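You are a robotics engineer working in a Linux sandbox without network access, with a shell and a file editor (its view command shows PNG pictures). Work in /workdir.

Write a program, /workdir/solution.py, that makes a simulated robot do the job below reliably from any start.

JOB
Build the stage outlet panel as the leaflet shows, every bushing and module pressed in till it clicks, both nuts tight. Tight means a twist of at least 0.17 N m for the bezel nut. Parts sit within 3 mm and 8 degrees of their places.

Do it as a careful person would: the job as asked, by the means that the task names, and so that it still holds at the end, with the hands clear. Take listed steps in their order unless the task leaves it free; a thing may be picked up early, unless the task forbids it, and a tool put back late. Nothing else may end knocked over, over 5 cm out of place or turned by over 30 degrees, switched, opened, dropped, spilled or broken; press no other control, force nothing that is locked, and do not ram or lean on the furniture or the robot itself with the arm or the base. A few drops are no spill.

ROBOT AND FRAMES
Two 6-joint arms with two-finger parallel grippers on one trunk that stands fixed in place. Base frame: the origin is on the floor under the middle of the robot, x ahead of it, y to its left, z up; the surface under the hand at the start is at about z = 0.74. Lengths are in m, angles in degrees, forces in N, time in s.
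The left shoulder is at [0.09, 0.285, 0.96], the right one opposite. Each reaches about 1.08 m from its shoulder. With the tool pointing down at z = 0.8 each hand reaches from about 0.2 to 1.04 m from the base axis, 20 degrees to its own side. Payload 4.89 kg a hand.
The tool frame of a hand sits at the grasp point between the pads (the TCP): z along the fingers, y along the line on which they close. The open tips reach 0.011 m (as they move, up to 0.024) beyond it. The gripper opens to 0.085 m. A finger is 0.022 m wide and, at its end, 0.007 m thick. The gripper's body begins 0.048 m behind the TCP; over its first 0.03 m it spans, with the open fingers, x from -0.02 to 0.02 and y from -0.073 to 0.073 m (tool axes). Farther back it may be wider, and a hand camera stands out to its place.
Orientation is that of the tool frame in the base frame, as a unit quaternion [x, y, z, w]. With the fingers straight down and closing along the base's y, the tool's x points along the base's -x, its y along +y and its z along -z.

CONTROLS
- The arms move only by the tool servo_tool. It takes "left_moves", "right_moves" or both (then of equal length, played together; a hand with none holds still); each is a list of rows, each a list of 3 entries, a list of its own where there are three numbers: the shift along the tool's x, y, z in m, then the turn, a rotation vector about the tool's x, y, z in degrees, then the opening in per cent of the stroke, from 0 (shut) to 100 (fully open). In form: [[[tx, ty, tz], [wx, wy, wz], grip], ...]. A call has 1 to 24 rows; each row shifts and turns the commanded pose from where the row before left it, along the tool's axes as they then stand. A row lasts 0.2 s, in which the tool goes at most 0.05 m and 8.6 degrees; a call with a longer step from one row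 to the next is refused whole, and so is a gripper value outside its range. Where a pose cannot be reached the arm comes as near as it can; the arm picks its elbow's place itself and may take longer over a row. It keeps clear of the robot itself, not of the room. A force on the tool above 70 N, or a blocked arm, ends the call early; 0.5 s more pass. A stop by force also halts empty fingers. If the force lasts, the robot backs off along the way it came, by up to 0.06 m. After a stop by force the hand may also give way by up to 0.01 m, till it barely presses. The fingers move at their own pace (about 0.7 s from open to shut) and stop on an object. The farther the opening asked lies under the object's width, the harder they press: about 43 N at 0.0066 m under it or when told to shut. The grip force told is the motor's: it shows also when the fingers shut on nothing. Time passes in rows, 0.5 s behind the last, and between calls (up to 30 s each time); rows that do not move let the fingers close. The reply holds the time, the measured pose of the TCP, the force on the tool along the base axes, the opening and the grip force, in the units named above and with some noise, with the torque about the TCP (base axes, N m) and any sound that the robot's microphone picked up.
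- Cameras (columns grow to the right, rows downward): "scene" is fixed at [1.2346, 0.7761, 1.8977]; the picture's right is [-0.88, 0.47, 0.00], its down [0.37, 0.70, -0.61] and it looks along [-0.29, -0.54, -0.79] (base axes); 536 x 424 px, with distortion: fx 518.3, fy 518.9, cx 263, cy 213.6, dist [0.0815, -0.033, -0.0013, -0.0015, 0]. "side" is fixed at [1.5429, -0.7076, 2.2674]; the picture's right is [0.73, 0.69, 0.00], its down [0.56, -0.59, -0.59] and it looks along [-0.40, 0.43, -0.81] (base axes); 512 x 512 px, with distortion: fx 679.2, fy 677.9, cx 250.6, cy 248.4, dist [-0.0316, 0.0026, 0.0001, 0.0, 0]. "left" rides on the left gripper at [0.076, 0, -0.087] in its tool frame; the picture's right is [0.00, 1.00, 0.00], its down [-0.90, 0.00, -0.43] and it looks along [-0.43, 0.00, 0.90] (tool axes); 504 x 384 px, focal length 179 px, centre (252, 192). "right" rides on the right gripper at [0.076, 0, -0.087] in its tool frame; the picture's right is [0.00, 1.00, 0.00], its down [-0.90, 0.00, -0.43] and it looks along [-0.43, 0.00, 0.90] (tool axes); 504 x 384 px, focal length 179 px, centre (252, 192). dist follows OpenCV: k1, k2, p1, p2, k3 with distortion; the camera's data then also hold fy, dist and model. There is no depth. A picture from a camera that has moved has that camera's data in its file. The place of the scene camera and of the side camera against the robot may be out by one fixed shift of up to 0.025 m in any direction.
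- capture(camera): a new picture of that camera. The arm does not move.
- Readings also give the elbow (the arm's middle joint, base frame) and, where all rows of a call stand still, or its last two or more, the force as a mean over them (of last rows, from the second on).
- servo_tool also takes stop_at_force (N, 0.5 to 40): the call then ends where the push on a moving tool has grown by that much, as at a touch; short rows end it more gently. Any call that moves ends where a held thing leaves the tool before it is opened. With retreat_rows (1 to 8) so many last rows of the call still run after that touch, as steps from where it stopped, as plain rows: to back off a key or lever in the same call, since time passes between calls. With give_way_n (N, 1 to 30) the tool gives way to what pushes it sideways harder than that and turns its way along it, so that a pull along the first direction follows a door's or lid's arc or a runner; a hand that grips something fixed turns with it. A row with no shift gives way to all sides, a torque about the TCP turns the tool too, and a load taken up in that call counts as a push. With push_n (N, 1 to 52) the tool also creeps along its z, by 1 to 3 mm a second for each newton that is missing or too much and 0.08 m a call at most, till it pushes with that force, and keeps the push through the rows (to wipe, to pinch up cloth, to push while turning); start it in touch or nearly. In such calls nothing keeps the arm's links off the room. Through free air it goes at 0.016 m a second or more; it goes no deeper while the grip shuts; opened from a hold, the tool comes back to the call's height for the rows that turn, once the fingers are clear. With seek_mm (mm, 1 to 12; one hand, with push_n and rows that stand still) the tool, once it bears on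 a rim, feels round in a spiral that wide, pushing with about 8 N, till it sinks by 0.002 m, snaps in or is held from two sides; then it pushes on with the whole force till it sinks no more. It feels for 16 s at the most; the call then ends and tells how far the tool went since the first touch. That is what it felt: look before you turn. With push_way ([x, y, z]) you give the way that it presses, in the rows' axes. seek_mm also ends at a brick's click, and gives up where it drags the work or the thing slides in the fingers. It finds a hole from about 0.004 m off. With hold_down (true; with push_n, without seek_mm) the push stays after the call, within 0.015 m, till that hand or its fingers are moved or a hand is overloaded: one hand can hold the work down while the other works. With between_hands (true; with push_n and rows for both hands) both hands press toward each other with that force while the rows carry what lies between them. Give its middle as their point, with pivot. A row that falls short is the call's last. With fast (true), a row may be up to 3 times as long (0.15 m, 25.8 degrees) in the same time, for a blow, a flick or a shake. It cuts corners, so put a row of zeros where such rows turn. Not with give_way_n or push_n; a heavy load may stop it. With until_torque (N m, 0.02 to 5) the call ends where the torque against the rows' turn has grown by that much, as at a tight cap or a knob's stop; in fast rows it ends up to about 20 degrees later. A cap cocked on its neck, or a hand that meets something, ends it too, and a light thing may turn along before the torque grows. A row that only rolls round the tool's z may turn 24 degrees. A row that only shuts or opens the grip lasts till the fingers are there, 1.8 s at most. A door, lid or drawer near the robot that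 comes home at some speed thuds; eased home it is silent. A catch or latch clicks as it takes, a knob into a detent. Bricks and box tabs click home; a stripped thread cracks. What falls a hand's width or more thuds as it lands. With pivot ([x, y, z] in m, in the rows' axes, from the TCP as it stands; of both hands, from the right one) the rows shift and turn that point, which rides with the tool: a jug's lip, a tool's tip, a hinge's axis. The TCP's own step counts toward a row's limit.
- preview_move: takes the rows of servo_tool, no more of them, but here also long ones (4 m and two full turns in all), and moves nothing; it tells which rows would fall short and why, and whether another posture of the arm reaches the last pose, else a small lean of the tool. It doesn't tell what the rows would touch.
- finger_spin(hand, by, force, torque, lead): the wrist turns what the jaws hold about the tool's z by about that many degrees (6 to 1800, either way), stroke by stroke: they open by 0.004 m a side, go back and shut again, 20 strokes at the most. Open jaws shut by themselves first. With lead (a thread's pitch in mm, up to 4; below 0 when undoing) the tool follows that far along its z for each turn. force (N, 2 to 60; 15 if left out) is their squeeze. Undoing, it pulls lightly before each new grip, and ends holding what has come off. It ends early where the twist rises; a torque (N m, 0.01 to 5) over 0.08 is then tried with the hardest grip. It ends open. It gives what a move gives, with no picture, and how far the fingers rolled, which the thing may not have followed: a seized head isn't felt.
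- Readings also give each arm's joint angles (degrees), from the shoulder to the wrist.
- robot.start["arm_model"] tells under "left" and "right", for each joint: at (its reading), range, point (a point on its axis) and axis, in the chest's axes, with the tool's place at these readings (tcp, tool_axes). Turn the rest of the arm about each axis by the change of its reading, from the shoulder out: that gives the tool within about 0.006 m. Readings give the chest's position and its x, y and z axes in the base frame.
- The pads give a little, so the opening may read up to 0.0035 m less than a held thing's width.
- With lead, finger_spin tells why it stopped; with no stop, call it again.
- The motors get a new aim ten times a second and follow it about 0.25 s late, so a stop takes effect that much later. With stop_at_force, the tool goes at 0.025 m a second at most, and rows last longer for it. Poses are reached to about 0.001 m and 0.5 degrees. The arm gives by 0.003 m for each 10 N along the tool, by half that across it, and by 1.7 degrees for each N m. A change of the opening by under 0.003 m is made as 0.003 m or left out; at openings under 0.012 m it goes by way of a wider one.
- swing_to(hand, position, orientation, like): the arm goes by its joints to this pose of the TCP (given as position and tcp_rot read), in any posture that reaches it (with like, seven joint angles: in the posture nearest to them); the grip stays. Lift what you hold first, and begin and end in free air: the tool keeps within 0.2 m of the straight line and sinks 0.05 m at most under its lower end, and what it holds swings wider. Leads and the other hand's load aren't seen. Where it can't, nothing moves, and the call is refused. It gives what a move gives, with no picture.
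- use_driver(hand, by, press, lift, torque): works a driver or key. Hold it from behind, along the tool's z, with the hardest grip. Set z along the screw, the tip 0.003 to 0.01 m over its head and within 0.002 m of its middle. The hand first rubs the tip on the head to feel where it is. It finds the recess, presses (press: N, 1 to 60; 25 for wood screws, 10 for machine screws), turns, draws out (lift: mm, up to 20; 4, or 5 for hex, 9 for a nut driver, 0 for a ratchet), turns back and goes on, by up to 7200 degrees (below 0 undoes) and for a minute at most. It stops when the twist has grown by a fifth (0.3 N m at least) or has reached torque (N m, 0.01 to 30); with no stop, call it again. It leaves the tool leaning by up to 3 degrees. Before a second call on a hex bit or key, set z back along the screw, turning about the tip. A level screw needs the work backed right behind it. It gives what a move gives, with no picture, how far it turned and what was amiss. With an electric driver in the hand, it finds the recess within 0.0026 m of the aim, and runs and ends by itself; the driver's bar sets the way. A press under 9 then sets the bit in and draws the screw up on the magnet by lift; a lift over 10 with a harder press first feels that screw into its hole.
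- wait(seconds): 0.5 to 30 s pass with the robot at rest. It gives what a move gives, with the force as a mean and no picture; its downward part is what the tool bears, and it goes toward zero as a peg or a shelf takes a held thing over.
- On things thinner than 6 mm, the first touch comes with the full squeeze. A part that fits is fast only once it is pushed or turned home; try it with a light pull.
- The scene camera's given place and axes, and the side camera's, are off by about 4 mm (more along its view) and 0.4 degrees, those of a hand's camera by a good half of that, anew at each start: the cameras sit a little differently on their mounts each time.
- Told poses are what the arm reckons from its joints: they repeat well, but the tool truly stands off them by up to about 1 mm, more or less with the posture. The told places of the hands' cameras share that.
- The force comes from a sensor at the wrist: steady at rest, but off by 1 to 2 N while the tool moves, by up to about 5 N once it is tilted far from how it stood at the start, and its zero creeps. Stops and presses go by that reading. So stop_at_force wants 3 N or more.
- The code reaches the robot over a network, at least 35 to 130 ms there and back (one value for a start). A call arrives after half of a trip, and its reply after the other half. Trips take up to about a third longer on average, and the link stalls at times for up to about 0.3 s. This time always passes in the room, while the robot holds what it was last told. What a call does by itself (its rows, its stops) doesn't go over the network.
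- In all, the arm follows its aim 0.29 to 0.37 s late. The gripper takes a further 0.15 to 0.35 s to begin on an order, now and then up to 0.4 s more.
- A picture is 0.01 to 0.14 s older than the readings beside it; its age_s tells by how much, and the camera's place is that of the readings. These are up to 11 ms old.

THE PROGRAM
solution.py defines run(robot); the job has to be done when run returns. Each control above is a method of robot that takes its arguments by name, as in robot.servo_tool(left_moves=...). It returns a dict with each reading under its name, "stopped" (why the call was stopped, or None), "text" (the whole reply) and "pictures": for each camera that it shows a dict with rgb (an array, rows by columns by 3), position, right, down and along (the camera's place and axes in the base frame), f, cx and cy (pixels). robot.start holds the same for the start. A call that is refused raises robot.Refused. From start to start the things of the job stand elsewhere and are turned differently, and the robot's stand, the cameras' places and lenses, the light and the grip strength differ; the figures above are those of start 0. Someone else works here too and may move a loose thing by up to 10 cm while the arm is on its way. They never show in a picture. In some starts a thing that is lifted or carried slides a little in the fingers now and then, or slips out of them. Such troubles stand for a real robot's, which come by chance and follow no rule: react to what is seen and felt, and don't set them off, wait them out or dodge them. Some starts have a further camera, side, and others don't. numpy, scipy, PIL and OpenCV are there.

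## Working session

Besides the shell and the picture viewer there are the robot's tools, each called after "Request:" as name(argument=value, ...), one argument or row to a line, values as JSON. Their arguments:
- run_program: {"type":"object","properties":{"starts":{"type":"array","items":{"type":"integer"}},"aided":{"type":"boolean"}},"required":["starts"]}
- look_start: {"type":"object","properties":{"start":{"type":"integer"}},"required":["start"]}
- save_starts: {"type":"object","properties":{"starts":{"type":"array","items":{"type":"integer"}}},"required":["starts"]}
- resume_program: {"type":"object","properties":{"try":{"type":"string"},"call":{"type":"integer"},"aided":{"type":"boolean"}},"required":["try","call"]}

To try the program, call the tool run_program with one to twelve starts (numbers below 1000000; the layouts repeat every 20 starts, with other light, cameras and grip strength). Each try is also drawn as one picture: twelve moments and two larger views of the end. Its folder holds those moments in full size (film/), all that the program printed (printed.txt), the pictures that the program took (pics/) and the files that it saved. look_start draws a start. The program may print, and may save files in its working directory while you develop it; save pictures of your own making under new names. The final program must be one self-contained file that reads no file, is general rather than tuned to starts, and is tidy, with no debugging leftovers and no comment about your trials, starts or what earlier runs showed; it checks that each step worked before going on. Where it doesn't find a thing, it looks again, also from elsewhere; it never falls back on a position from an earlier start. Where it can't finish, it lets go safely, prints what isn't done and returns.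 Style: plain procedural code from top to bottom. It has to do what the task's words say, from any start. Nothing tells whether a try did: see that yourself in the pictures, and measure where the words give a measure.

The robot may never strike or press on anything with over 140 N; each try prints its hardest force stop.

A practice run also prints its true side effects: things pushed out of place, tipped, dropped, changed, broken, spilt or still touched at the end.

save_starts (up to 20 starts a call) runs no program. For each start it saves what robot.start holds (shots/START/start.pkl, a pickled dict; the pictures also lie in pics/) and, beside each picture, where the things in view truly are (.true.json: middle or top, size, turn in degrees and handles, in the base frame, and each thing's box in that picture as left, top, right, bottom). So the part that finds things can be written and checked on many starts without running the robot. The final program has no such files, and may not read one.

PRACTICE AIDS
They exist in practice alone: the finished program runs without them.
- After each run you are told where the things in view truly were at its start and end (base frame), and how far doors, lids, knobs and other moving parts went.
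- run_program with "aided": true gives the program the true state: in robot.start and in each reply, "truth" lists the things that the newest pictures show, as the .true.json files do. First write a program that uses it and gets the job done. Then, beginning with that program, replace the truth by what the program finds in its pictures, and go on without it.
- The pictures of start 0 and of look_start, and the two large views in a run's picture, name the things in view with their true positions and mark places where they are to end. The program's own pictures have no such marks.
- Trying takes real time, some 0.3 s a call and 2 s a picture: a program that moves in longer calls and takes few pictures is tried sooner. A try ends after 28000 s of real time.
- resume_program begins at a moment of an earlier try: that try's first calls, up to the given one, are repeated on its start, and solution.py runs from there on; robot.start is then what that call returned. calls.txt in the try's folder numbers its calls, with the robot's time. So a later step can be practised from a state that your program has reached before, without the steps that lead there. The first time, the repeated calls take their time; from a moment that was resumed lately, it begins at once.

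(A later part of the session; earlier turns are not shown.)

```bash
cd /workdir && ls && wc -l src/*.py && ls tools dev && cat tools/mk.py
```

```text
cal0.pkl
cal8.pkl
dev
pics
runs
shots
solution.py
src
src_v1
src_v2
start0
tools
v
   13 src/00_head.py
   97 src/10_models.py
  130 src/20_geometry.py
  126 src/30_fit.py
  150 src/40_arms.py
  191 src/50_finding.py
  250 src/60_planning.py
  165 src/70_looking.py
  218 src/80_handling.py
  126 src/90_job.py
 1466 total
dev:
drop.py
e1.py
e2.py
e3.py
e4.py
lib0.py
lib1.py
log.py
s1.py
x1.py
x2.py
x3.py

tools:
ba.py
ch.py
dims.py
dv.py
ed.py
geo.py
mk.py
mont.py
off.py
ortho.py
pv.py
st.sh
stats.py
sum.sh
truth.py
why.py
"""mk.py [final] [resume=RUNDIR:STEP] [last=N] [extra=file]"""
import sys,glob,pickle,base64,zlib
o=dict((a.split('=')+[1])[:2] for a in sys.argv[1:])
s=''.join(open(f).read() for f in sorted(glob.glob('/workdir/src/*.py')))
if 'final' not in o:
    r=''
    if 'resume' in o:
        d,step=o['resume'].split(':'); D=pickle.load(open(glob.glob(f'/workdir/runs/{d}*/log.pkl')[0],'rb'))
        if step[0]=='n': n,st,step=D['snaps'][step]
        else: n,st=(D['n'],pickle.dumps(D['state'])) if step=='end' else D['snaps'][int(step)]
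        r=base64.b64encode(zlib.compress(pickle.dumps((D['step'] if step=='end' else int(step),n,st)))).decode(); print('resume at call',n)
    s+=open('/workdir/dev/log.py').read()+f"_RESUME={r!r}\n_LAST={o.get('last',99)}\n"
    if 'extra' in o: s+=open(o['extra']).read()
open('/workdir/solution.py','w').write(s); compile(s,'solution.py','exec')
```

```bash
cd /workdir && cat src/00_head.py src/10_models.py src/20_geometry.py
```

```text
"""Builds the stage outlet panel: bushings, barrier strips, faceplates, modules, bezel and nuts.

Lengths are in millimetres and angles in degrees. Poses are 4 x 4 matrices in the base frame.
"""
from itertools import product

import cv2
import numpy as np
from numpy.linalg import inv, norm
from scipy.ndimage import grey_closing, grey_dilation
from scipy.spatial.transform import Rotation


# ------------------------------------------------------------------ shapes
# A model is a list of upright prisms, with z = 0 at the thing's foot. A "solid" has edges to look for and a
# "plain" one has none; a "hole" goes through the solids; a "mark" is only an outline.

def block(a, b, z0, z1, x=0.0, y=0.0, role="solid"):
    return "block", a, b, z0, z1, x, y, role


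def disc(a, z0, z1, x=0.0, y=0.0, role="solid"):
    return "round", a, a, z0, z1, x, y, role


def faceplate(holes):
    lips = [block(3, 54, 0, 6, x, 0, "plain") for x in (-64, 64)]
    return [block(140, 60, 6, 10), block(7.5, 40, 10, 23)] + lips + holes


BOTH = (-1, 1)
FLOOR, RIM, STUD_TOP, FACE = 16.0, 56.0, 78.5, 33.3
MODELS = {
    "box": [block(140, 250, 13, FLOOR, role="plain"), block(140, 250, FLOOR, FLOOR, role="mark"),
            block(140, 190, RIM, RIM, role="mark"), block(132.2, 182.2, RIM, RIM, role="mark")]
    + [disc(21.5, 13, FLOOR, 0, y, "hole") for y in (-62, 0, 62)]
    + [block(4, 190, FLOOR, RIM, 68 * s, 0, "plain") for s in BOTH]
    + [block(140, 4, FLOOR, RIM, 0, 93 * s, "plain") for s in BOTH]
    + [block(6, 3, FLOOR, 48, 63 * s, 31 * t + 3.65 * u) for s in BOTH for t in BOTH for u in BOTH]
    + [disc(13, FLOOR, 59, 0, 110 * s, "plain") for s in BOTH] + [disc(5.7, 59, STUD_TOP, 0, 110 * s) for s in BOTH]
    + [block(30, 288, 0, 13, 50 * s, 0, "plain") for s in BOTH],
    "bushing": [disc(30, 8, 18), disc(20, 0, 8), disc(14.3, 0, 18, role="hole")],
    "strip": [block(129.5, 3, 0, 39.5)],
    "power plate": faceplate([block(32, 32, 6, 10, 36 * s, 0, "hole") for s in BOTH]),
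    "audio plate": faceplate([disc(20.1, 6, 10, 36 * s, 14.5 * t, "hole") for s in BOTH for t in BOTH]),
    "data plate": faceplate([block(22, 18, 6, 10, 36 * s, 0, "hole") for s in BOTH]),
    "power module": [block(37.6, 37.6, 22.8, 32.5), block(30.5, 30.5, 2.5, 22.8), block(26, 26, 0, 2.5, role="plain"),
                     block(9.1, 2.5, FACE, FACE, -4.2, -5.75, "mark"), block(7.2, 2.5, FACE, FACE, -4.2, 5.75, "mark"),
                     disc(5.6, FACE, FACE, 7, 0, "mark")],
    "audio module": [disc(24.3, 22, 32.5), disc(18.2, 2.3, 22), disc(14, 0, 2.3, role="plain"),
                     disc(18.7, FACE, FACE, role="mark")],
    "data module": [block(26.8, 22.7, 22.8, 32.5), block(20.6, 16.6, 2.5, 22.8), block(16, 12, 0, 2.5, role="plain"),
                    block(9, 12.3, FACE, FACE, -1.3, 0, "mark")],
    "bezel": [block(156.5, 250, 0, 10), block(120.4, 178.3, 0, 10, role="hole")]
    + [disc(7.4, 0, 10, 0, 110 * s, "hole") for s in BOTH],
    "nut": [disc(22.2, 6, 15), disc(12, 0, 6, role="plain"), disc(5.7, 0, 15, role="hole")],
    "leaflet": [block(305, 420, -8, 0, -152.5)],
    "rack": [block(90, 110, 0, 5)] + [block(90, 4.5, 5, 19, 0, 20 * s + 4.8 * t) for s in BOTH for t in BOTH],
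}
COUNTS = {"bezel": 1, "strip": 2, "power plate": 1, "audio plate": 1, "data plate": 1, "power module": 2,
          "data module": 2, "nut": 2, "bushing": 3, "audio module": 4}

# How things look from above: the shape, the colour, two heights within it and the yaws to try.
HALF_TURN = np.arange(-90, 90, 4)
LOOKS = {
    "leaflet": ([block(200, 420, 0, 6)], "any", (2, 4), np.arange(-30, 31, 2)),
    "box": (MODELS["box"], "pale", (15,), np.arange(-45, 46, 3)),
    "bezel": (MODELS["bezel"], "grey", (2, 10), np.arange(-90, 90, 2)),
    "strip": (MODELS["strip"], "red", (25, 42), np.arange(-90, 90, 3)),
    "power plate": (MODELS["power plate"], "pale", (7, 10), HALF_TURN),
    "data plate": (MODELS["data plate"], "grey", (7, 10), HALF_TURN),
    "audio plate": (MODELS["audio plate"], "dark", (7, 10), HALF_TURN),
    "power module": (MODELS["power module"], "orange", (24, 32), np.arange(-45, 45, 6)),
    "data module": (MODELS["data module"], "blue", (24, 32), np.arange(-90, 90, 10)),
    "bushing": ([disc(30, 8, 18)], "dark", (9, 18), [0]),
    "audio module": (MODELS["audio module"], "grey", (24, 32), [0]),
    "nut": ([disc(22, 5, 14)], "brass", (6, 14), [0]),
}
# The marks that tell which way a module faces, and whether they are lighter or darker than the face.
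MARKS = {
    "power module": (-1, MODELS["power module"][3:]),
    "data module": (-1, [block(6, 12.3, 0, 40, 0.5), block(3, 5, 0, 40, 4.5)]),
    "audio module": (1, [disc(2.7, 0, 40, x, y) for x, y in ((-1.5, -3.8), (-1.5, 3.8), (3.8, 0))]),
}
# Where the fingers may take an upright thing: x, y, the pads' lowest z, the tool's yaw and the width there.
PLATE_HOLDS = ([(0, 0, 11.5, yaw, 7.5 if yaw % 180 else 40) for yaw in range(0, 360, 90)]
               + [(x, 0, 2, yaw, 60) for x in (-55, 55) for yaw in (0, 180)])
HOLDS = {
    "bushing": [(0, 0, 9.3, 0, 30)],
    "strip": [(0, 0, 22, yaw, 3) for yaw in (0, 180)],
    "power plate": PLATE_HOLDS, "audio plate": PLATE_HOLDS, "data plate": PLATE_HOLDS,
    "power module": [(0, 0, 23.3, yaw, 38) for yaw in range(0, 360, 90)],
    "audio module": [(0, 0, 23.3, yaw, 25) for yaw in range(0, 360, 15)],
    "data module": [(0, 0, 23.3, yaw, 27 if yaw % 180 else 23) for yaw in range(0, 360, 90)],
    "bezel": [(x, 0, 1.5, yaw, 18) for x in (-69, 69) for yaw in (90, 270)],
    "nut": [(0, 0, 4.5, 0, 22)],
}
# The turns that leave a thing as it was.
ALIKE = {"bushing": range(0, 360, 15), "nut": range(0, 360, 6), "strip": (0, 180)}
# The tilts at which a small thing can come to rest after a fall; the first is on its side.
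TUMBLES = {"bushing": (90, 58, 180), "nut": (90, 47, 180), "power module": (81, 180), "audio module": (82, 180),
           "data module": (82, 180)}
# How far a thing goes into its place from the first touch.
DEPTHS = {"bushing": 8, "strip": 40, "power plate": 6, "audio plate": 6, "data plate": 6, "power module": 22,
          "audio module": 22, "data module": 22, "bezel": 19, "nut": 3.5}
CLICKING = ("bushing", "power module", "audio module", "data module")
# A nut's way down its stud, the thread's pitch and the torque in N m to tighten it with.
THREAD, PITCH, TORQUE = 6.0, 1.0, 0.26


# ------------------------------------------------------------------ geometry

def frame(xyz, yaw=0.0):
    """Pose matrix of an upright thing."""
    c, s = np.cos(np.radians(yaw)), np.sin(np.radians(yaw))
    return np.array([[c, -s, 0, xyz[0]], [s, c, 0, xyz[1]], [0, 0, 1, xyz[2]], [0, 0, 0, 1.0]])


def twist(step):
    """Pose matrix of a shift and a rotation vector."""
    pose = np.eye(4)
    pose[:3, :3] = cv2.Rodrigues(np.radians(np.array(step[3:6], float)))[0]
    pose[:3, 3] = step[:3]
    return pose


def turned(yaw):
    return frame((0, 0, 0), yaw)


def raised(pose, by):
    return frame((0, 0, by)) @ pose


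def apply(pose, points):
    return np.asarray(points, float) @ pose[:3, :3].T + pose[:3, 3]


def yaw_of(pose):
    return np.degrees(np.arctan2(pose[1, 0], pose[0, 0]))


def tilt_of(pose):
    return np.degrees(np.arccos(np.clip(pose[2, 2], -1, 1)))


def wrap(angle, period=360.0):
    return (angle + period / 2) % period - period / 2


def outline(prism, step):
    """Points round a prism's cross-section, and the tangents there."""
    shape, a, b, _, _, x, y, _ = prism
    if shape == "round":
        t = np.linspace(0, 2 * np.pi, max(8, int(np.pi * a / step)), endpoint=False)
        return np.c_[x + a / 2 * np.cos(t), y + a / 2 * np.sin(t)], np.c_[-np.sin(t), np.cos(t)]
    points, tangents = [], []
    for p, q in zip(corners(prism), np.roll(corners(prism), -1, axis=0)):
        n = max(1, int(norm(q - p) / step))
        points.append(p + (q - p) * (np.arange(n)[:, None] + 0.5) / n)
        tangents.append(np.tile((q - p) / norm(q - p), (n, 1)))
    return np.vstack(points), np.vstack(tangents)


def corners(prism):
    if prism[0] == "round":
        return outline(prism, prism[1] / 7)[0]
    return np.array([[1, -1], [1, 1], [-1, 1], [-1, -1]]) * prism[1:3] / 2 + prism[5:7]


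def skin(model, step):
    """Points over a model's surface, for checking what it would touch."""
    points = []
    for prism in model:
        if prism[7] in ("solid", "plain"):
            ring = outline(prism, step if max(prism[1:3]) < 30 else 2 * step)[0]
            if prism[0] == "block":
                ring = np.vstack([ring, corners(prism)])
            for z in np.linspace(prism[3], prism[4], 2 + min(5, int((prism[4] - prism[3]) / 6))):
                points.append(np.c_[ring, np.full(len(ring), z)])
    return np.vstack(points)


def middle_of(model, pose):
    return apply(pose, [0, 0, max(prism[4] for prism in model) / 2])


def crossing(prism, starts, ways, grow):
    """Where rays enter and leave a prism, as fractions of their length."""
    shape, a, b, z0, z1, x, y, _ = prism
    p = starts - [x, y, (z0 + z1) / 2]
    half = np.array([a, b, z1 - z0]) / 2 + grow
    ways = np.where(abs(ways) < 1e-9, 1e-9, ways)
    near, far = (-half * np.sign(ways) - p) / ways, (half * np.sign(ways) - p) / ways
    if shape == "round":
        square = (ways[:, :2] ** 2).sum(1)
        middle = -(p[:, :2] * ways[:, :2]).sum(1) / square
        reach = middle ** 2 - ((p[:, :2] ** 2).sum(1) - half[0] ** 2) / square
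        reach = np.sign(reach) * np.sqrt(abs(reach))
        near[:, 0], far[:, 0] = middle - reach, middle + reach
    return np.maximum(near.max(1), 0), np.minimum(far.min(1), 1)


def hidden(model, pose, points, eye, grow=-0.05):
    """Which points a thing hides from the eye."""
    back = inv(pose)
    starts = apply(back, points)
    ways = apply(back, eye) - starts
    holes = [crossing(p, starts, ways, [-grow, -grow, abs(grow) + 0.1]) for p in model if p[7] == "hole"]
    covered = np.zeros(len(points), bool)
    for prism in model:
        if prism[7] in ("solid", "plain"):
            enter, leave = crossing(prism, starts, ways, grow)
            hit = enter < leave
            for opens, closes in holes:
                hit &= ~((opens <= enter) & (closes >= leave))
            covered |= hit
    return covered


def prism_distance(prism, points):
    shape, a, b, z0, z1, x, y, _ = prism
    p = points - [x, y, (z0 + z1) / 2]
    if shape == "round":
        out = np.c_[np.hypot(p[:, 0], p[:, 1]) - a / 2, abs(p[:, 2]) - (z1 - z0) / 2]
    else:
        out = abs(p) - np.array([a, b, z1 - z0]) / 2
    return norm(np.maximum(out, 0), axis=1) + np.minimum(out.max(1), 0)


def distance(model, pose, points):
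    """Signed distance of points from a thing."""
    local = apply(inv(pose), points)
    gap = np.min([prism_distance(p, local) for p in model if p[7] in ("solid", "plain")], axis=0)
    for p in model:
        if p[7] == "hole":
            gap = np.maximum(gap, -prism_distance(p[:3] + (p[3] - 10, p[4] + 10) + p[5:], local))
    return gap
```

```bash
cd /workdir && cat src/30_fit.py src/40_arms.py src/50_finding.py
```

```text
# ------------------------------------------------------------------ fitting models to pictures

def project(view, points):
    p = apply(inv(view["pose"]), points)
    return p[..., :2] / np.maximum(p[..., 2:], 1.0) * view["f"] + view["centre"]


def on_plane(view, pixels, z):
    ways = np.c_[(np.atleast_2d(pixels) - view["centre"]) / view["f"], np.ones(len(np.atleast_2d(pixels)))]
    ways = ways @ view["pose"][:3, :3].T
    eye = view["pose"][:3, 3]
    return eye + ways * (z - eye[2]) / np.minimum(ways[:, 2:], -0.05)


def sample(image, pixels):
    pixels = np.asarray(pixels, np.float32)
    flat = pixels.reshape(len(pixels), -1, 2)
    found = cv2.remap(image, flat[..., 0], flat[..., 1], cv2.INTER_CUBIC, borderMode=cv2.BORDER_REPLICATE)
    return found.reshape(pixels.shape[:-1] + image.shape[2:])


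def in_sight(view, points, others=()):
    """Which points lie in the picture, clear of the gripper and of other things."""
    pixels = project(view, points)
    seen = ((pixels > 5) & (pixels < np.array(view["rgb"].shape[1::-1]) - 6)).all(1)
    for model, pose in list(view["covers"]) + list(others):
        seen &= ~hidden(model, pose, points, view["pose"][:3, 3], 1.0)
    return seen


def visible_edges(view, model, pose, others=(), step=2.0):
    """Points on the model's edges that the camera can see, and their tangents, in the model's frame."""
    eye = apply(inv(pose), view["pose"][:3, 3])
    points, tangents = [], []
    for prism in model:
        shape, a, b, z0, z1, x, y, role = prism
        if role == "plain":
            continue
        ring, along = outline(prism, step if max(a, b) < 50 else 2 * step)
        for z in {z0, z1}:
            points.append(np.c_[ring, np.full(len(ring), z)])
            tangents.append(np.c_[along, np.zeros(len(ring))])
        if role == "solid":
            if shape == "round":
                bearing = np.arctan2(eye[1] - y, eye[0] - x)
                t = bearing + np.array([-1, 1]) * np.arccos(a / max(a, 2 * np.hypot(eye[0] - x, eye[1] - y)))
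                posts = np.c_[np.cos(t), np.sin(t)] * a / 2
            else:
                posts = np.array([[a, b], [a, -b], [-a, b], [-a, -b]]) / 2
            for z in np.arange(z0 + step, z1 - step / 2, step):
                points.append(np.c_[posts + [x, y], np.full(len(posts), z)])
                tangents.append(np.tile([0, 0, 1.0], (len(posts), 1)))
    points, tangents = np.vstack(points), np.vstack(tangents)
    seen = ~hidden(model, np.eye(4), points, eye) & in_sight(view, apply(pose, points), others)
    return points[seen], tangents[seen]


def edge_normals(view, pose, points, tangents):
    pixels = project(view, apply(pose, points))
    along = project(view, apply(pose, points + 0.1 * tangents)) - pixels
    along /= norm(along, axis=1, keepdims=True) + 1e-9
    return pixels, along[:, ::-1] * [1, -1]


def match_edges(view, pose, points, tangents, reach):
    """The picture's edges next to the model's: their pixels, normals and weights."""
    pixels, normals = edge_normals(view, pose, points, tangents)
    steps = np.arange(-reach - 1, reach + 1.01, 0.5)
    slope = sample(view["slope"][0], pixels[:, None] + steps[:, None] * normals[:, None]) * normals[:, None, :1]
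    slope += sample(view["slope"][1], pixels[:, None] + steps[:, None] * normals[:, None]) * normals[:, None, 1:]
    slope = norm(slope, axis=2)
    peaks = (slope[:, 1:-1] >= slope[:, :-2]) & (slope[:, 1:-1] > slope[:, 2:])
    best = np.argmax(peaks * slope[:, 1:-1] * np.exp(-(steps[1:-1] / reach) ** 2 * 1.5), axis=1)
    rows = np.arange(len(points))
    before, peak, after = slope[rows, best], slope[rows, best + 1], slope[rows, best + 2]
    offset = steps[best + 1] + 0.25 * np.clip((after - before) / np.maximum(2 * peak - before - after, 1e-6), -1, 1)
    found = pixels + offset[:, None] * normals
    weights = peaks[rows, best] * peak ** 2 / (peak ** 2 + 10.0 ** 2)
    # Edges that run close together blur into one, so they count for less.
    apart = pixels[None] - pixels[:, None]
    across = abs((apart * normals[:, None]).sum(2))
    crowded = (norm(apart, axis=2) < 3.2) & (across > 0.7) & (across < 2.6) & (abs(normals @ normals.T) > 0.92)
    return found, normals, weights * np.where(crowded.any(1), 0.25, 1.0)


def solve(misses, weights, spreads, start, scale):
    """Robust least squares on misses(x), with x held near zero by its spreads."""
    x, spreads = np.array(start, float), np.array(spreads, float)
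    free = np.flatnonzero(spreads)
    base = misses(x)
    slopes = np.stack([(misses(x + 0.01 * np.eye(len(x))[i]) - base) / 0.01 for i in free], axis=1)
    step = np.zeros(len(free))
    for _ in range(5):
        w = weights / (1 + ((base + slopes @ step) / scale) ** 2)
        normal = slopes.T @ (slopes * w[:, None]) + np.diag(spreads[free] ** -2)
        step = -np.linalg.solve(normal, slopes.T @ (w * base) + x[free] / spreads[free] ** 2)
    x[free] += step
    return x


def fit(views, model, pose, spreads, others=(), axes=None):
    """Refines a pose on the edges in the views. Gives the pose and the share of edges that agree.

    The spreads tell how far it may shift along and turn about the axes, which are level if none are given.
    """
    if axes is None:
        axes = frame(middle_of(model, pose), yaw_of(pose))
    x, local = np.zeros(6), inv(axes) @ pose
    for reach in (4, 3, 2, 1.5, 1.5):
        now, matches = axes @ twist(x) @ local, []
        for view in views:
            points, tangents = visible_edges(view, model, now, others)
            if len(points) > 8:
                matches.append((view, points) + match_edges(view, now, points, tangents, reach))
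        if not matches:
            return pose, 0.0

        def misses(step):
            return np.concatenate([((project(v, apply(axes @ twist(step) @ local, p)) - found) * normals).sum(1)
                                   for v, p, found, normals, _ in matches])

        weights = np.concatenate([m[4] for m in matches])
        x = solve(misses, weights, spreads, x, reach / 3)
    return axes @ twist(x) @ local, float(np.mean((abs(misses(x)) < 0.9) & (weights > 0.08)))


# ------------------------------------------------------------------ arms

SIDE = {"left": 1, "right": -1}
OTHER = {"left": "right", "right": "left"}
DOWN = np.diag([-1.0, 1, -1, 1])
state = {}


def fingertip(opening):
    """How far the fingers reach beyond the tool's origin."""
    return np.sqrt(57.5 ** 2 - (opening / 2 - 5.7) ** 2) - 33


def gripper(opening):
    tip = fingertip(opening)
    return ([disc(75, -200, -65)] + [block(22, 7.5, tip - 38, tip, 0, s * (opening / 2 + 3.75)) for s in BOTH]
            + [block(15, 3, tip - 38, tip - 6.5, 0, s * (opening / 2 + 9)) for s in BOTH]
            + [block(39, 31, -65, tip - 38, 0, s * (opening / 2 + 16)) for s in BOTH])


def hand_skin(opening):
    """Points over the gripper, its camera and the sloping backs of its fingers."""
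    backs = [(x, s * (opening / 2 + 7.3 + up / 2), fingertip(opening) - up)
             for x in (-7.5, 0, 7.5) for s in BOTH for up in np.geomspace(7, 80, 20)]
    return np.vstack([skin(gripper(opening) + [block(36, 42, -110, -76, 78)], 4.0), backs])


def tool_pose(x, y, z, yaw=0.0, lean_x=0.0, lean_y=0.0):
    """The tool pointing down, turned by yaw, with its fingers leaning toward +x and +y."""
    return twist([x, y, z, lean_y, -lean_x, 0]) @ turned(yaw) @ DOWN


def rest_pose(hand):
    return tool_pose(700, 450 * SIDE[hand], 1060)


def aimed_at(point, away, yaw, lean_x, lean_y):
    """A pose of the tool from which its camera looks at a point."""
    return tool_pose(*point, yaw, lean_x, lean_y) @ frame((away / 8 - 76, 0, 87 - away))


def arm_posture(hand, pose):
    """The bearing of the arm's plane, how far the arm is stretched, and its links as (end, end, radius)."""
    side = SIDE[hand]
    shoulder = np.array([60, 420 * side, 960.0])
    wrist = pose[:3, 3] - 242 * pose[:3, 2]
    way = wrist - shoulder
    bearing = np.arctan2(way[1], way[0]) + side * np.arcsin(134 / max(134, norm(way[:2])))
    ahead = np.array([np.cos(bearing), np.sin(bearing), 0])
    across = np.array([-ahead[1], ahead[0], 0])
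    link = np.cross(pose[:3, 2], across)
    inward = -side * across
    cuff = wrist - 134 * inward - 100 * link / norm(link)
    out, up = (cuff - shoulder) @ ahead, cuff[2] - shoulder[2]
    stretch = np.hypot(out, up)
    rise = np.arctan2(up, out) + np.arccos(min(1, (425 ** 2 + stretch ** 2 - 392 ** 2) / (2 * 425 * stretch)))
    elbow = shoulder + 425 * (ahead * np.cos(rise) + [0, 0, np.sin(rise)])
    links = [(shoulder + 138 * inward, elbow + 138 * inward, 55), (elbow + 138 * inward, elbow, 60), (elbow, cuff, 64),
             (cuff, cuff + 134 * inward, 67), (cuff + 134 * inward, wrist, 67)]
    return np.degrees(bearing), stretch, links


def tool_coordinates(hand, pose):
    """The arguments of tool_pose, with the yaw counted the way that the wrist can turn."""
    axis = pose[:3, 2]
    lean = axis[:2] / (norm(axis[:2]) + 1e-9) * np.degrees(np.arctan2(norm(axis[:2]), -axis[2]))
    yaw = yaw_of(twist([0, 0, 0, -lean[1], lean[0], 0]) @ pose @ DOWN)
    bearing = arm_posture(hand, pose)[0]
    return np.array([*pose[:3, 3], bearing + wrap(yaw - bearing), *lean])


def between(hand, start, end, step, turn):
    """Poses along the straight way from start to end."""
    a, b = tool_coordinates(hand, start), tool_coordinates(hand, end)
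    count = int(max(norm((b - a)[:3]) / step, (abs(b[3] - a[3]) + norm((b - a)[4:])) / turn)) + 1
    return [tool_pose(*q) for q in np.linspace(a, b, count + 1)]


def note(reply):
    state["readings"].update(reply)
    if state["pressed"] and any(sound in str(reply.get("heard")) for sound in ("snap", "click")):
        state["pressed"]["clicked"] = state["pressed"]["kind"] in CLICKING
    return reply


def tool(hand):
    """The measured pose of the tool."""
    pose = frame(np.array(state["readings"][hand + "_position"]) * 1000)
    pose[:3, :3] = Rotation.from_quat(state["readings"][hand + "_tcp_rot"]).as_matrix()
    return pose


def opening_of(hand):
    return state["readings"][hand + "_opening"] * 1000


def force_on(hand):
    return np.array(state["readings"][hand + "_ft_force"])


def move(hand, *poses, opening=None, step=40.0, turn=8.0, still=0, **options):
    """Takes the tool through the poses. Tells whether something stopped it."""
    if opening is not None:
        state["grip"][hand] = float(np.clip(opening / 0.85, 0, 100))
    way = [state["aim"][hand]]
    for pose in poses:
        way += between(hand, way[-1], pose, step, turn)[1:]
    way += [way[-1]] * (still if poses else max(still, 1))
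    steps = [inv(a) @ b for a, b in zip(way, way[1:])]
    rows = [[(s[:3, 3] / 1000).tolist(), Rotation.from_matrix(s[:3, :3]).as_rotvec(degrees=True).tolist(),
             state["grip"][hand]] for s in steps]
    for first in range(0, len(rows), 24):
        reply = note(state["robot"].servo_tool(**{hand + "_moves": rows[first:first + 24]}, **options))
        if reply["stopped"] or "out of reach" in reply["text"]:
            state["aim"][hand] = tool(hand)
            if state["held"] and "left the tool" in reply["text"]:
                lose(hand)
            return True
    state["aim"][hand] = way[-1]
    return False


def lose(hand):
    """Notes where the held thing has slipped out, and breaks off what the hand was doing."""
    thing, state["held"] = state["held"], None
    thing["pose"], thing["astray"] = tool(hand) @ thing["in hand"], True
    raise RuntimeError("the %s slipped out of the fingers" % thing["kind"])


def settle(hand):
    """In free air: draws the reckoned aim toward where the tool has come to rest."""
    aim, now = tool_coordinates(hand, state["aim"][hand]), tool_coordinates(hand, tool(hand))
    state["aim"][hand] = tool_pose(*(aim + (1.0 if norm(now - aim) > 3 else 0.4) * (now - aim)))


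def look(hand):
    """Takes a picture with a hand's camera."""
    picture = note(state["robot"].capture(camera=hand))["pictures"][hand]
    told = frame(np.array(picture["position"]) * 1000)
    told[:3, :3] = np.c_[picture["right"], picture["down"], picture["along"]]
    return make_view(hand, picture["rgb"], told, picture["f"], (picture["cx"], picture["cy"]), tool(hand), opening_of(hand))


def make_view(hand, rgb, told, f, centre, at, opening):
    smooth = cv2.GaussianBlur(rgb.astype(np.float32), (0, 0), 0.6)
    return {"hand": hand, "rgb": rgb, "told": told, "pose": told @ state["mount"][hand], "f": f, "tool": at,
            "centre": np.array(centre) - 0.5, "covers": [(gripper(opening), at)], "opening": opening,
            "slope": [cv2.Scharr(smooth, -1, 1, 0) / 32, cv2.Scharr(smooth, -1, 0, 1) / 32]}


# ------------------------------------------------------------------ finding things

CELL = 2.0


def ramp(value, nil, full):
    return np.clip((value - nil) / (full - nil), 0, 1)


def colours(view):
    """How much each pixel looks like each colour, judged against the green table top."""
    if "colours" in view:
        return view["colours"]
    rows, columns = view["rgb"].shape[:2]
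    pixels = np.mgrid[1.5:rows:4, 1.5:columns:4][::-1].transpose(1, 2, 0)
    rays = np.dstack([(pixels - view["centre"]) / view["f"], np.ones(pixels.shape[:2])]).reshape(-1, 3)
    covered = np.any([hidden(model, pose, apply(view["pose"], 400 * rays), view["pose"][:3, 3], 3.0)
                      for model, pose in view["covers"]], axis=0)
    free = cv2.resize(np.float32(~covered).reshape(pixels.shape[:2]), (columns, rows))
    logs = np.log(cv2.GaussianBlur(view["rgb"].astype(np.float32), (0, 0), 0.7) + 12)
    green, warm, light = logs @ np.float32([-0.5, 1, -0.5]), logs @ np.float32([1, 0, -1]), logs.mean(2)
    if view["hand"] not in state["table colour"]:
        table = (free > 0.9) & (green > np.percentile(green[free > 0.9], 60))
        state["table colour"][view["hand"]] = np.median(green[table]), np.median(warm[table])
    green, warm = green - state["table colour"][view["hand"]][0], warm - state["table colour"][view["hand"]][1]
    table = free * ramp(green, -0.06, -0.03) * ramp(abs(warm), 0.15, 0.08) * ramp(light, 4.0, 4.4) + 1e-4
    light = light - cv2.blur(cv2.blur(light * table, (81, 81)), (81, 81)) / cv2.blur(cv2.blur(table, (81, 81)), (81, 81))
    thing = np.maximum(ramp(green, -0.035, -0.085), ramp(light, -0.7, -1.0))
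    grey = thing * ramp(abs(warm - 0.03), 0.4, 0.2)
    hue = green / np.maximum(warm, 0.1)
    view["colours"] = {
        "free": free, "any": thing, "grey": grey, "pale": grey * ramp(light, -0.5, -0.2), "dark": grey * ramp(light, -0.05, -0.4),
        "blue": ramp(warm, -0.15, -0.4), "orange": ramp(warm, 0.5, 0.8) * ramp(abs(hue + 0.15), 0.18, 0.1),
        "red": ramp(warm, 0.2, 0.5) * ramp(hue, -0.25, -0.35), "brass": ramp(warm, 0.2, 0.45) * ramp(hue, -0.05, 0.03)}
    return view["colours"]


def plan_view(views, colour, xs, ys, z):
    """How much the views agree on the colour at each place of a level. Where none shows it, anything may be."""
    points = np.dstack([*np.meshgrid(xs, ys, indexing="ij"), np.full((len(xs), len(ys)), z)])
    total, weights = 1e-15 * (colour == "any"), 1e-15
    for view in views:
        pixels, way = np.float32(project(view, points)), view["pose"][:3, 3] - points
        weight = cv2.remap(colours(view)["free"], pixels, None, cv2.INTER_LINEAR) * (way[..., 2] / (way ** 2).sum(2)) ** 3
        total = total + weight * cv2.remap(colours(view)[colour], pixels, None, cv2.INTER_LINEAR)
        weights = weights + weight
    return np.float32(total / weights)


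def stencil(model, z, size):
    """Weights that count for a colour just within a level cut through the model, and against it just outside."""
    steps = np.arange(-size, size + 1) * CELL
    points = np.dstack([*np.meshgrid(steps, steps, indexing="ij"), np.full((len(steps),) * 2, z)])
    gap, whole = [distance(m, np.eye(4), points.reshape(-1, 3)).reshape(points.shape[:2]) for m in (
        [p[:3] + (z - 50, z + 50) + p[5:] for p in model if p[3] < z < p[4] and p[7] in roles]
        for roles in (("solid", "plain", "hole"), ("solid", "plain")))]
    inside, outside = ramp(gap, 0.5, -1.5), ramp(gap, 0.5, 3) * ramp(gap, 10, 6)
    holes, outside = outside * (whole < 0), outside * (whole >= 0)
    outside += holes * min(8, outside.sum() / (holes.sum() + 1e-9))
    border = inside * ramp(gap, -10, -6)
    return np.float32((inside / inside.sum() + border / border.sum()) / 2 - outside / outside.sum())


def candidates(views, kind, middle, reach, count):
    """The likeliest places of a kind of thing within reach of the middle, as (score, pose)."""
    model, colour, levels, yaws = LOOKS[kind]
    size = int((max(np.hypot(p[1], p[2]) for p in model) / 2 + 10) / CELL)
    xs, ys = [m + CELL * np.arange(-int(r / CELL) - size, int(r / CELL) + size + 1) for m, r in zip(middle, reach)]
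    plan = np.min([plan_view(views, colour, xs, ys, middle[2] + z) for z in levels], axis=0)
    weights = stencil(model, np.mean(levels), size)
    scores = np.array([cv2.filter2D(plan, -1, cv2.warpAffine(weights, cv2.getRotationMatrix2D(
        (size, size), float(yaw), 1), weights.shape))[size:-size, size:-size] for yaw in yaws])
    best, xs, ys, found = scores.max(0), xs[size:-size], ys[size:-size], []
    for _ in range(count):
        i, j = np.unravel_index(np.argmax(best), best.shape)
        found.append((best[i, j], frame((xs[i], ys[j], middle[2]), yaws[scores[:, i, j].argmax()])))
        best[np.hypot(xs[:, None] - xs[i], ys - ys[j]) < 22] = -1
    return found


def silhouette(view, model, pose):
    """The pixels that a thing takes up."""
    mask = np.zeros(view["rgb"].shape[:2], np.uint8)
    for prism in model:
        ring = corners(prism)
        ends = np.float32(project(view, apply(pose, [np.c_[ring, np.full(len(ring), z)] for z in prism[3:5]])))
        if prism[7] == "hole":
            ends = cv2.intersectConvexConvex(ends[0], ends[1])[1]
        if prism[7] != "mark" and ends is not None:
            hull = cv2.convexHull(np.int32(16 * np.clip(ends.reshape(-1, 2), -20000, 20000)))
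            cv2.fillConvexPoly(mask, hull, int(prism[7] != "hole"), shift=4)
    return mask


def singled_out(view, thing):
    """The view, without the known things that could be taken for this one."""
    colour, free = LOOKS[thing["kind"]][1], colours(view)["free"].copy()
    for other in state["things"]:
        shade = LOOKS[other["kind"]][1] if other["kind"] in LOOKS else "any"
        if other is not thing and (shade in (colour, "any") or {shade, colour} in ({"grey", "dark"}, {"grey", "pale"})):
            if colour in ("brass", "red") or other["kind"] != "rack":
                free[cv2.dilate(silhouette(view, MODELS[other["kind"]], other["pose"]), np.ones((3, 3))) > 0] = 0
    return {**view, "told apart": free, "colours": {"free": colours(view)["free"], colour: free * colours(view)[colour]}}


def likeness(views, kind, pose):
    """How much more of its colour singled-out views show within a thing's outline than just outside it."""
    sums = np.zeros(4)
    for view in views:
        mask = silhouette(view, MODELS[kind], pose)
        x, y, width, height = cv2.boundingRect(mask)
        part = np.s_[max(0, y - 4):y + height + 4, max(0, x - 4):x + width + 4]
        inside, colour, clear = mask[part] > 0, view["colours"][LOOKS[kind][1]][part], view["told apart"][part]
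        outside = cv2.dilate(mask[part], np.ones((9, 9))) > mask[part]
        sums += colour[inside].sum(), (0.1 + 0.9 * clear[inside]).sum(), colour[outside].sum(), clear[outside].sum()
    return sums[0] / (sums[1] + 1) - sums[2] / (sums[3] + 1)


def climb(views, kind, pose, freedoms, steps):
    """Shifts and turns a pose for as long as that makes it more like the pictures. Gives (likeness, pose)."""
    best, lever = likeness(views, kind, pose), max(MODELS[kind][0][1:3]) / 2
    for step in steps:
        for change in np.tile(np.diag([1, 1, 1] + [45 / lever] * 3)[:freedoms], (2, 1)):
            for sign in BOTH:
                for _ in range(6):
                    pivot = frame(middle_of(MODELS[kind], pose))
                    moved = pivot @ twist(sign * step * change) @ inv(pivot) @ pose
                    score = likeness(views, kind, moved)
                    if score <= best:
                        break
                    best, pose = score, moved
    return best, pose


def recognise(views, thing, seed):
    """Finds how a thing lies near a rough pose, whichever way it has fallen. Gives (score up to 2, pose)."""
    kind, model = thing["kind"], MODELS[thing["kind"]]
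    guesses, found = [], []
    for tilt in (0,) + TUMBLES.get(kind, (45, 90) if kind == "strip" else (15, 30)):
        for roll in (0,) if model[0][0] == "round" or not tilt else (0, 90):
            for yaw in range(0, 360, 20 if kind in TUMBLES else 90) if tilt % 180 or model[0][0] == "block" else (0,):
                turn = turned(yaw_of(seed) + yaw) @ twist([0, 0, 0, 0, tilt, 0]) @ turned(roll)
                guesses.append(climb(views, kind, frame(middle_of(model, seed) - middle_of(model, turn)) @ turn, 3, [3]))
    for _, pose in sorted(guesses, key=lambda guess: -guess[0])[:8]:
        for start in (pose, climb(views, kind, pose, 6, [3, 1.5])[1]):
            for spread in (3, 1):
                start, share = fit(views, model, start, [spread] * 3 + [2 * spread] * 3, around(thing))
            resting = -4 < room(apply(start, skin(model, 4.0)), thing) < 4
            found.append((share + likeness(views, kind, start) if resting else 0.0, start))
    return max(found, key=lambda option: option[0])


def read_face(view, kind, pose):
    """Turns a module's pose to agree with the marks on its face."""
    sign, marks = MARKS[kind]
    steps = np.arange(-12, 12.1, 0.25)
    grid = np.dstack([*np.meshgrid(steps, steps, indexing="ij"), np.full((len(steps),) * 2, FACE)])
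    channel = view["rgb"][..., 2 if kind == "data module" else 0].astype(np.float32)
    face, grid = sample(channel, project(view, apply(pose, grid))), grid[6:-6, 6:-6]
    radius = 7 if kind == "audio module" else 10.5
    within = np.float32(ramp(norm(grid[..., :2], axis=2), radius + 0.5, radius - 0.5))
    turns, scores = np.arange(-180, 180, {"audio module": 1, "power module": 90, "data module": 180}[kind]), []
    for turn in turns:
        points = apply(turned(-turn), grid.reshape(-1, 3))
        drawn = np.max([ramp(prism_distance(mark, points), 0.7, -0.7) for mark in marks], axis=0).reshape(within.shape)
        drawn = (drawn - np.average(drawn, weights=within)) * within
        scores.append(cv2.matchTemplate(face, np.float32(sign * drawn / norm(drawn)), cv2.TM_CCORR).max())
    return pose @ turned(turns[np.argmax(scores)])


def calibrate(hand, views, box):
    """Finds how the camera sits on the hand from views of the box all round. Gives the box's pose."""
    model, x = MODELS["box"], np.zeros(12)
    for reach in (7, 6, 5, 4, 3, 2, 2, 1.5, 1.5):
        matches = []
        for view in views:
            points, tangents = visible_edges(view, model, box @ twist(x[6:]))
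            if len(points) > 8:
                matches.append((view, points) + match_edges(view, box @ twist(x[6:]), points, tangents, reach))

        def misses(step):
            return np.concatenate([((project({**v, "pose": v["told"] @ twist(step[:6])}, apply(box @ twist(step[6:]), p))
                                     - found) * normals).sum(1) for v, p, found, normals, _ in matches])

        x = solve(misses, 0.1 * np.concatenate([m[4] for m in matches]), [3] * 3 + [0.3] * 3 + [9, 9, 9, 0, 0, 5], x, reach / 3)
        state["mount"][hand] = twist(x[:6])
        for view in views:
            view["pose"] = view["told"] @ state["mount"][hand]
    return box @ twist(x[6:])
```

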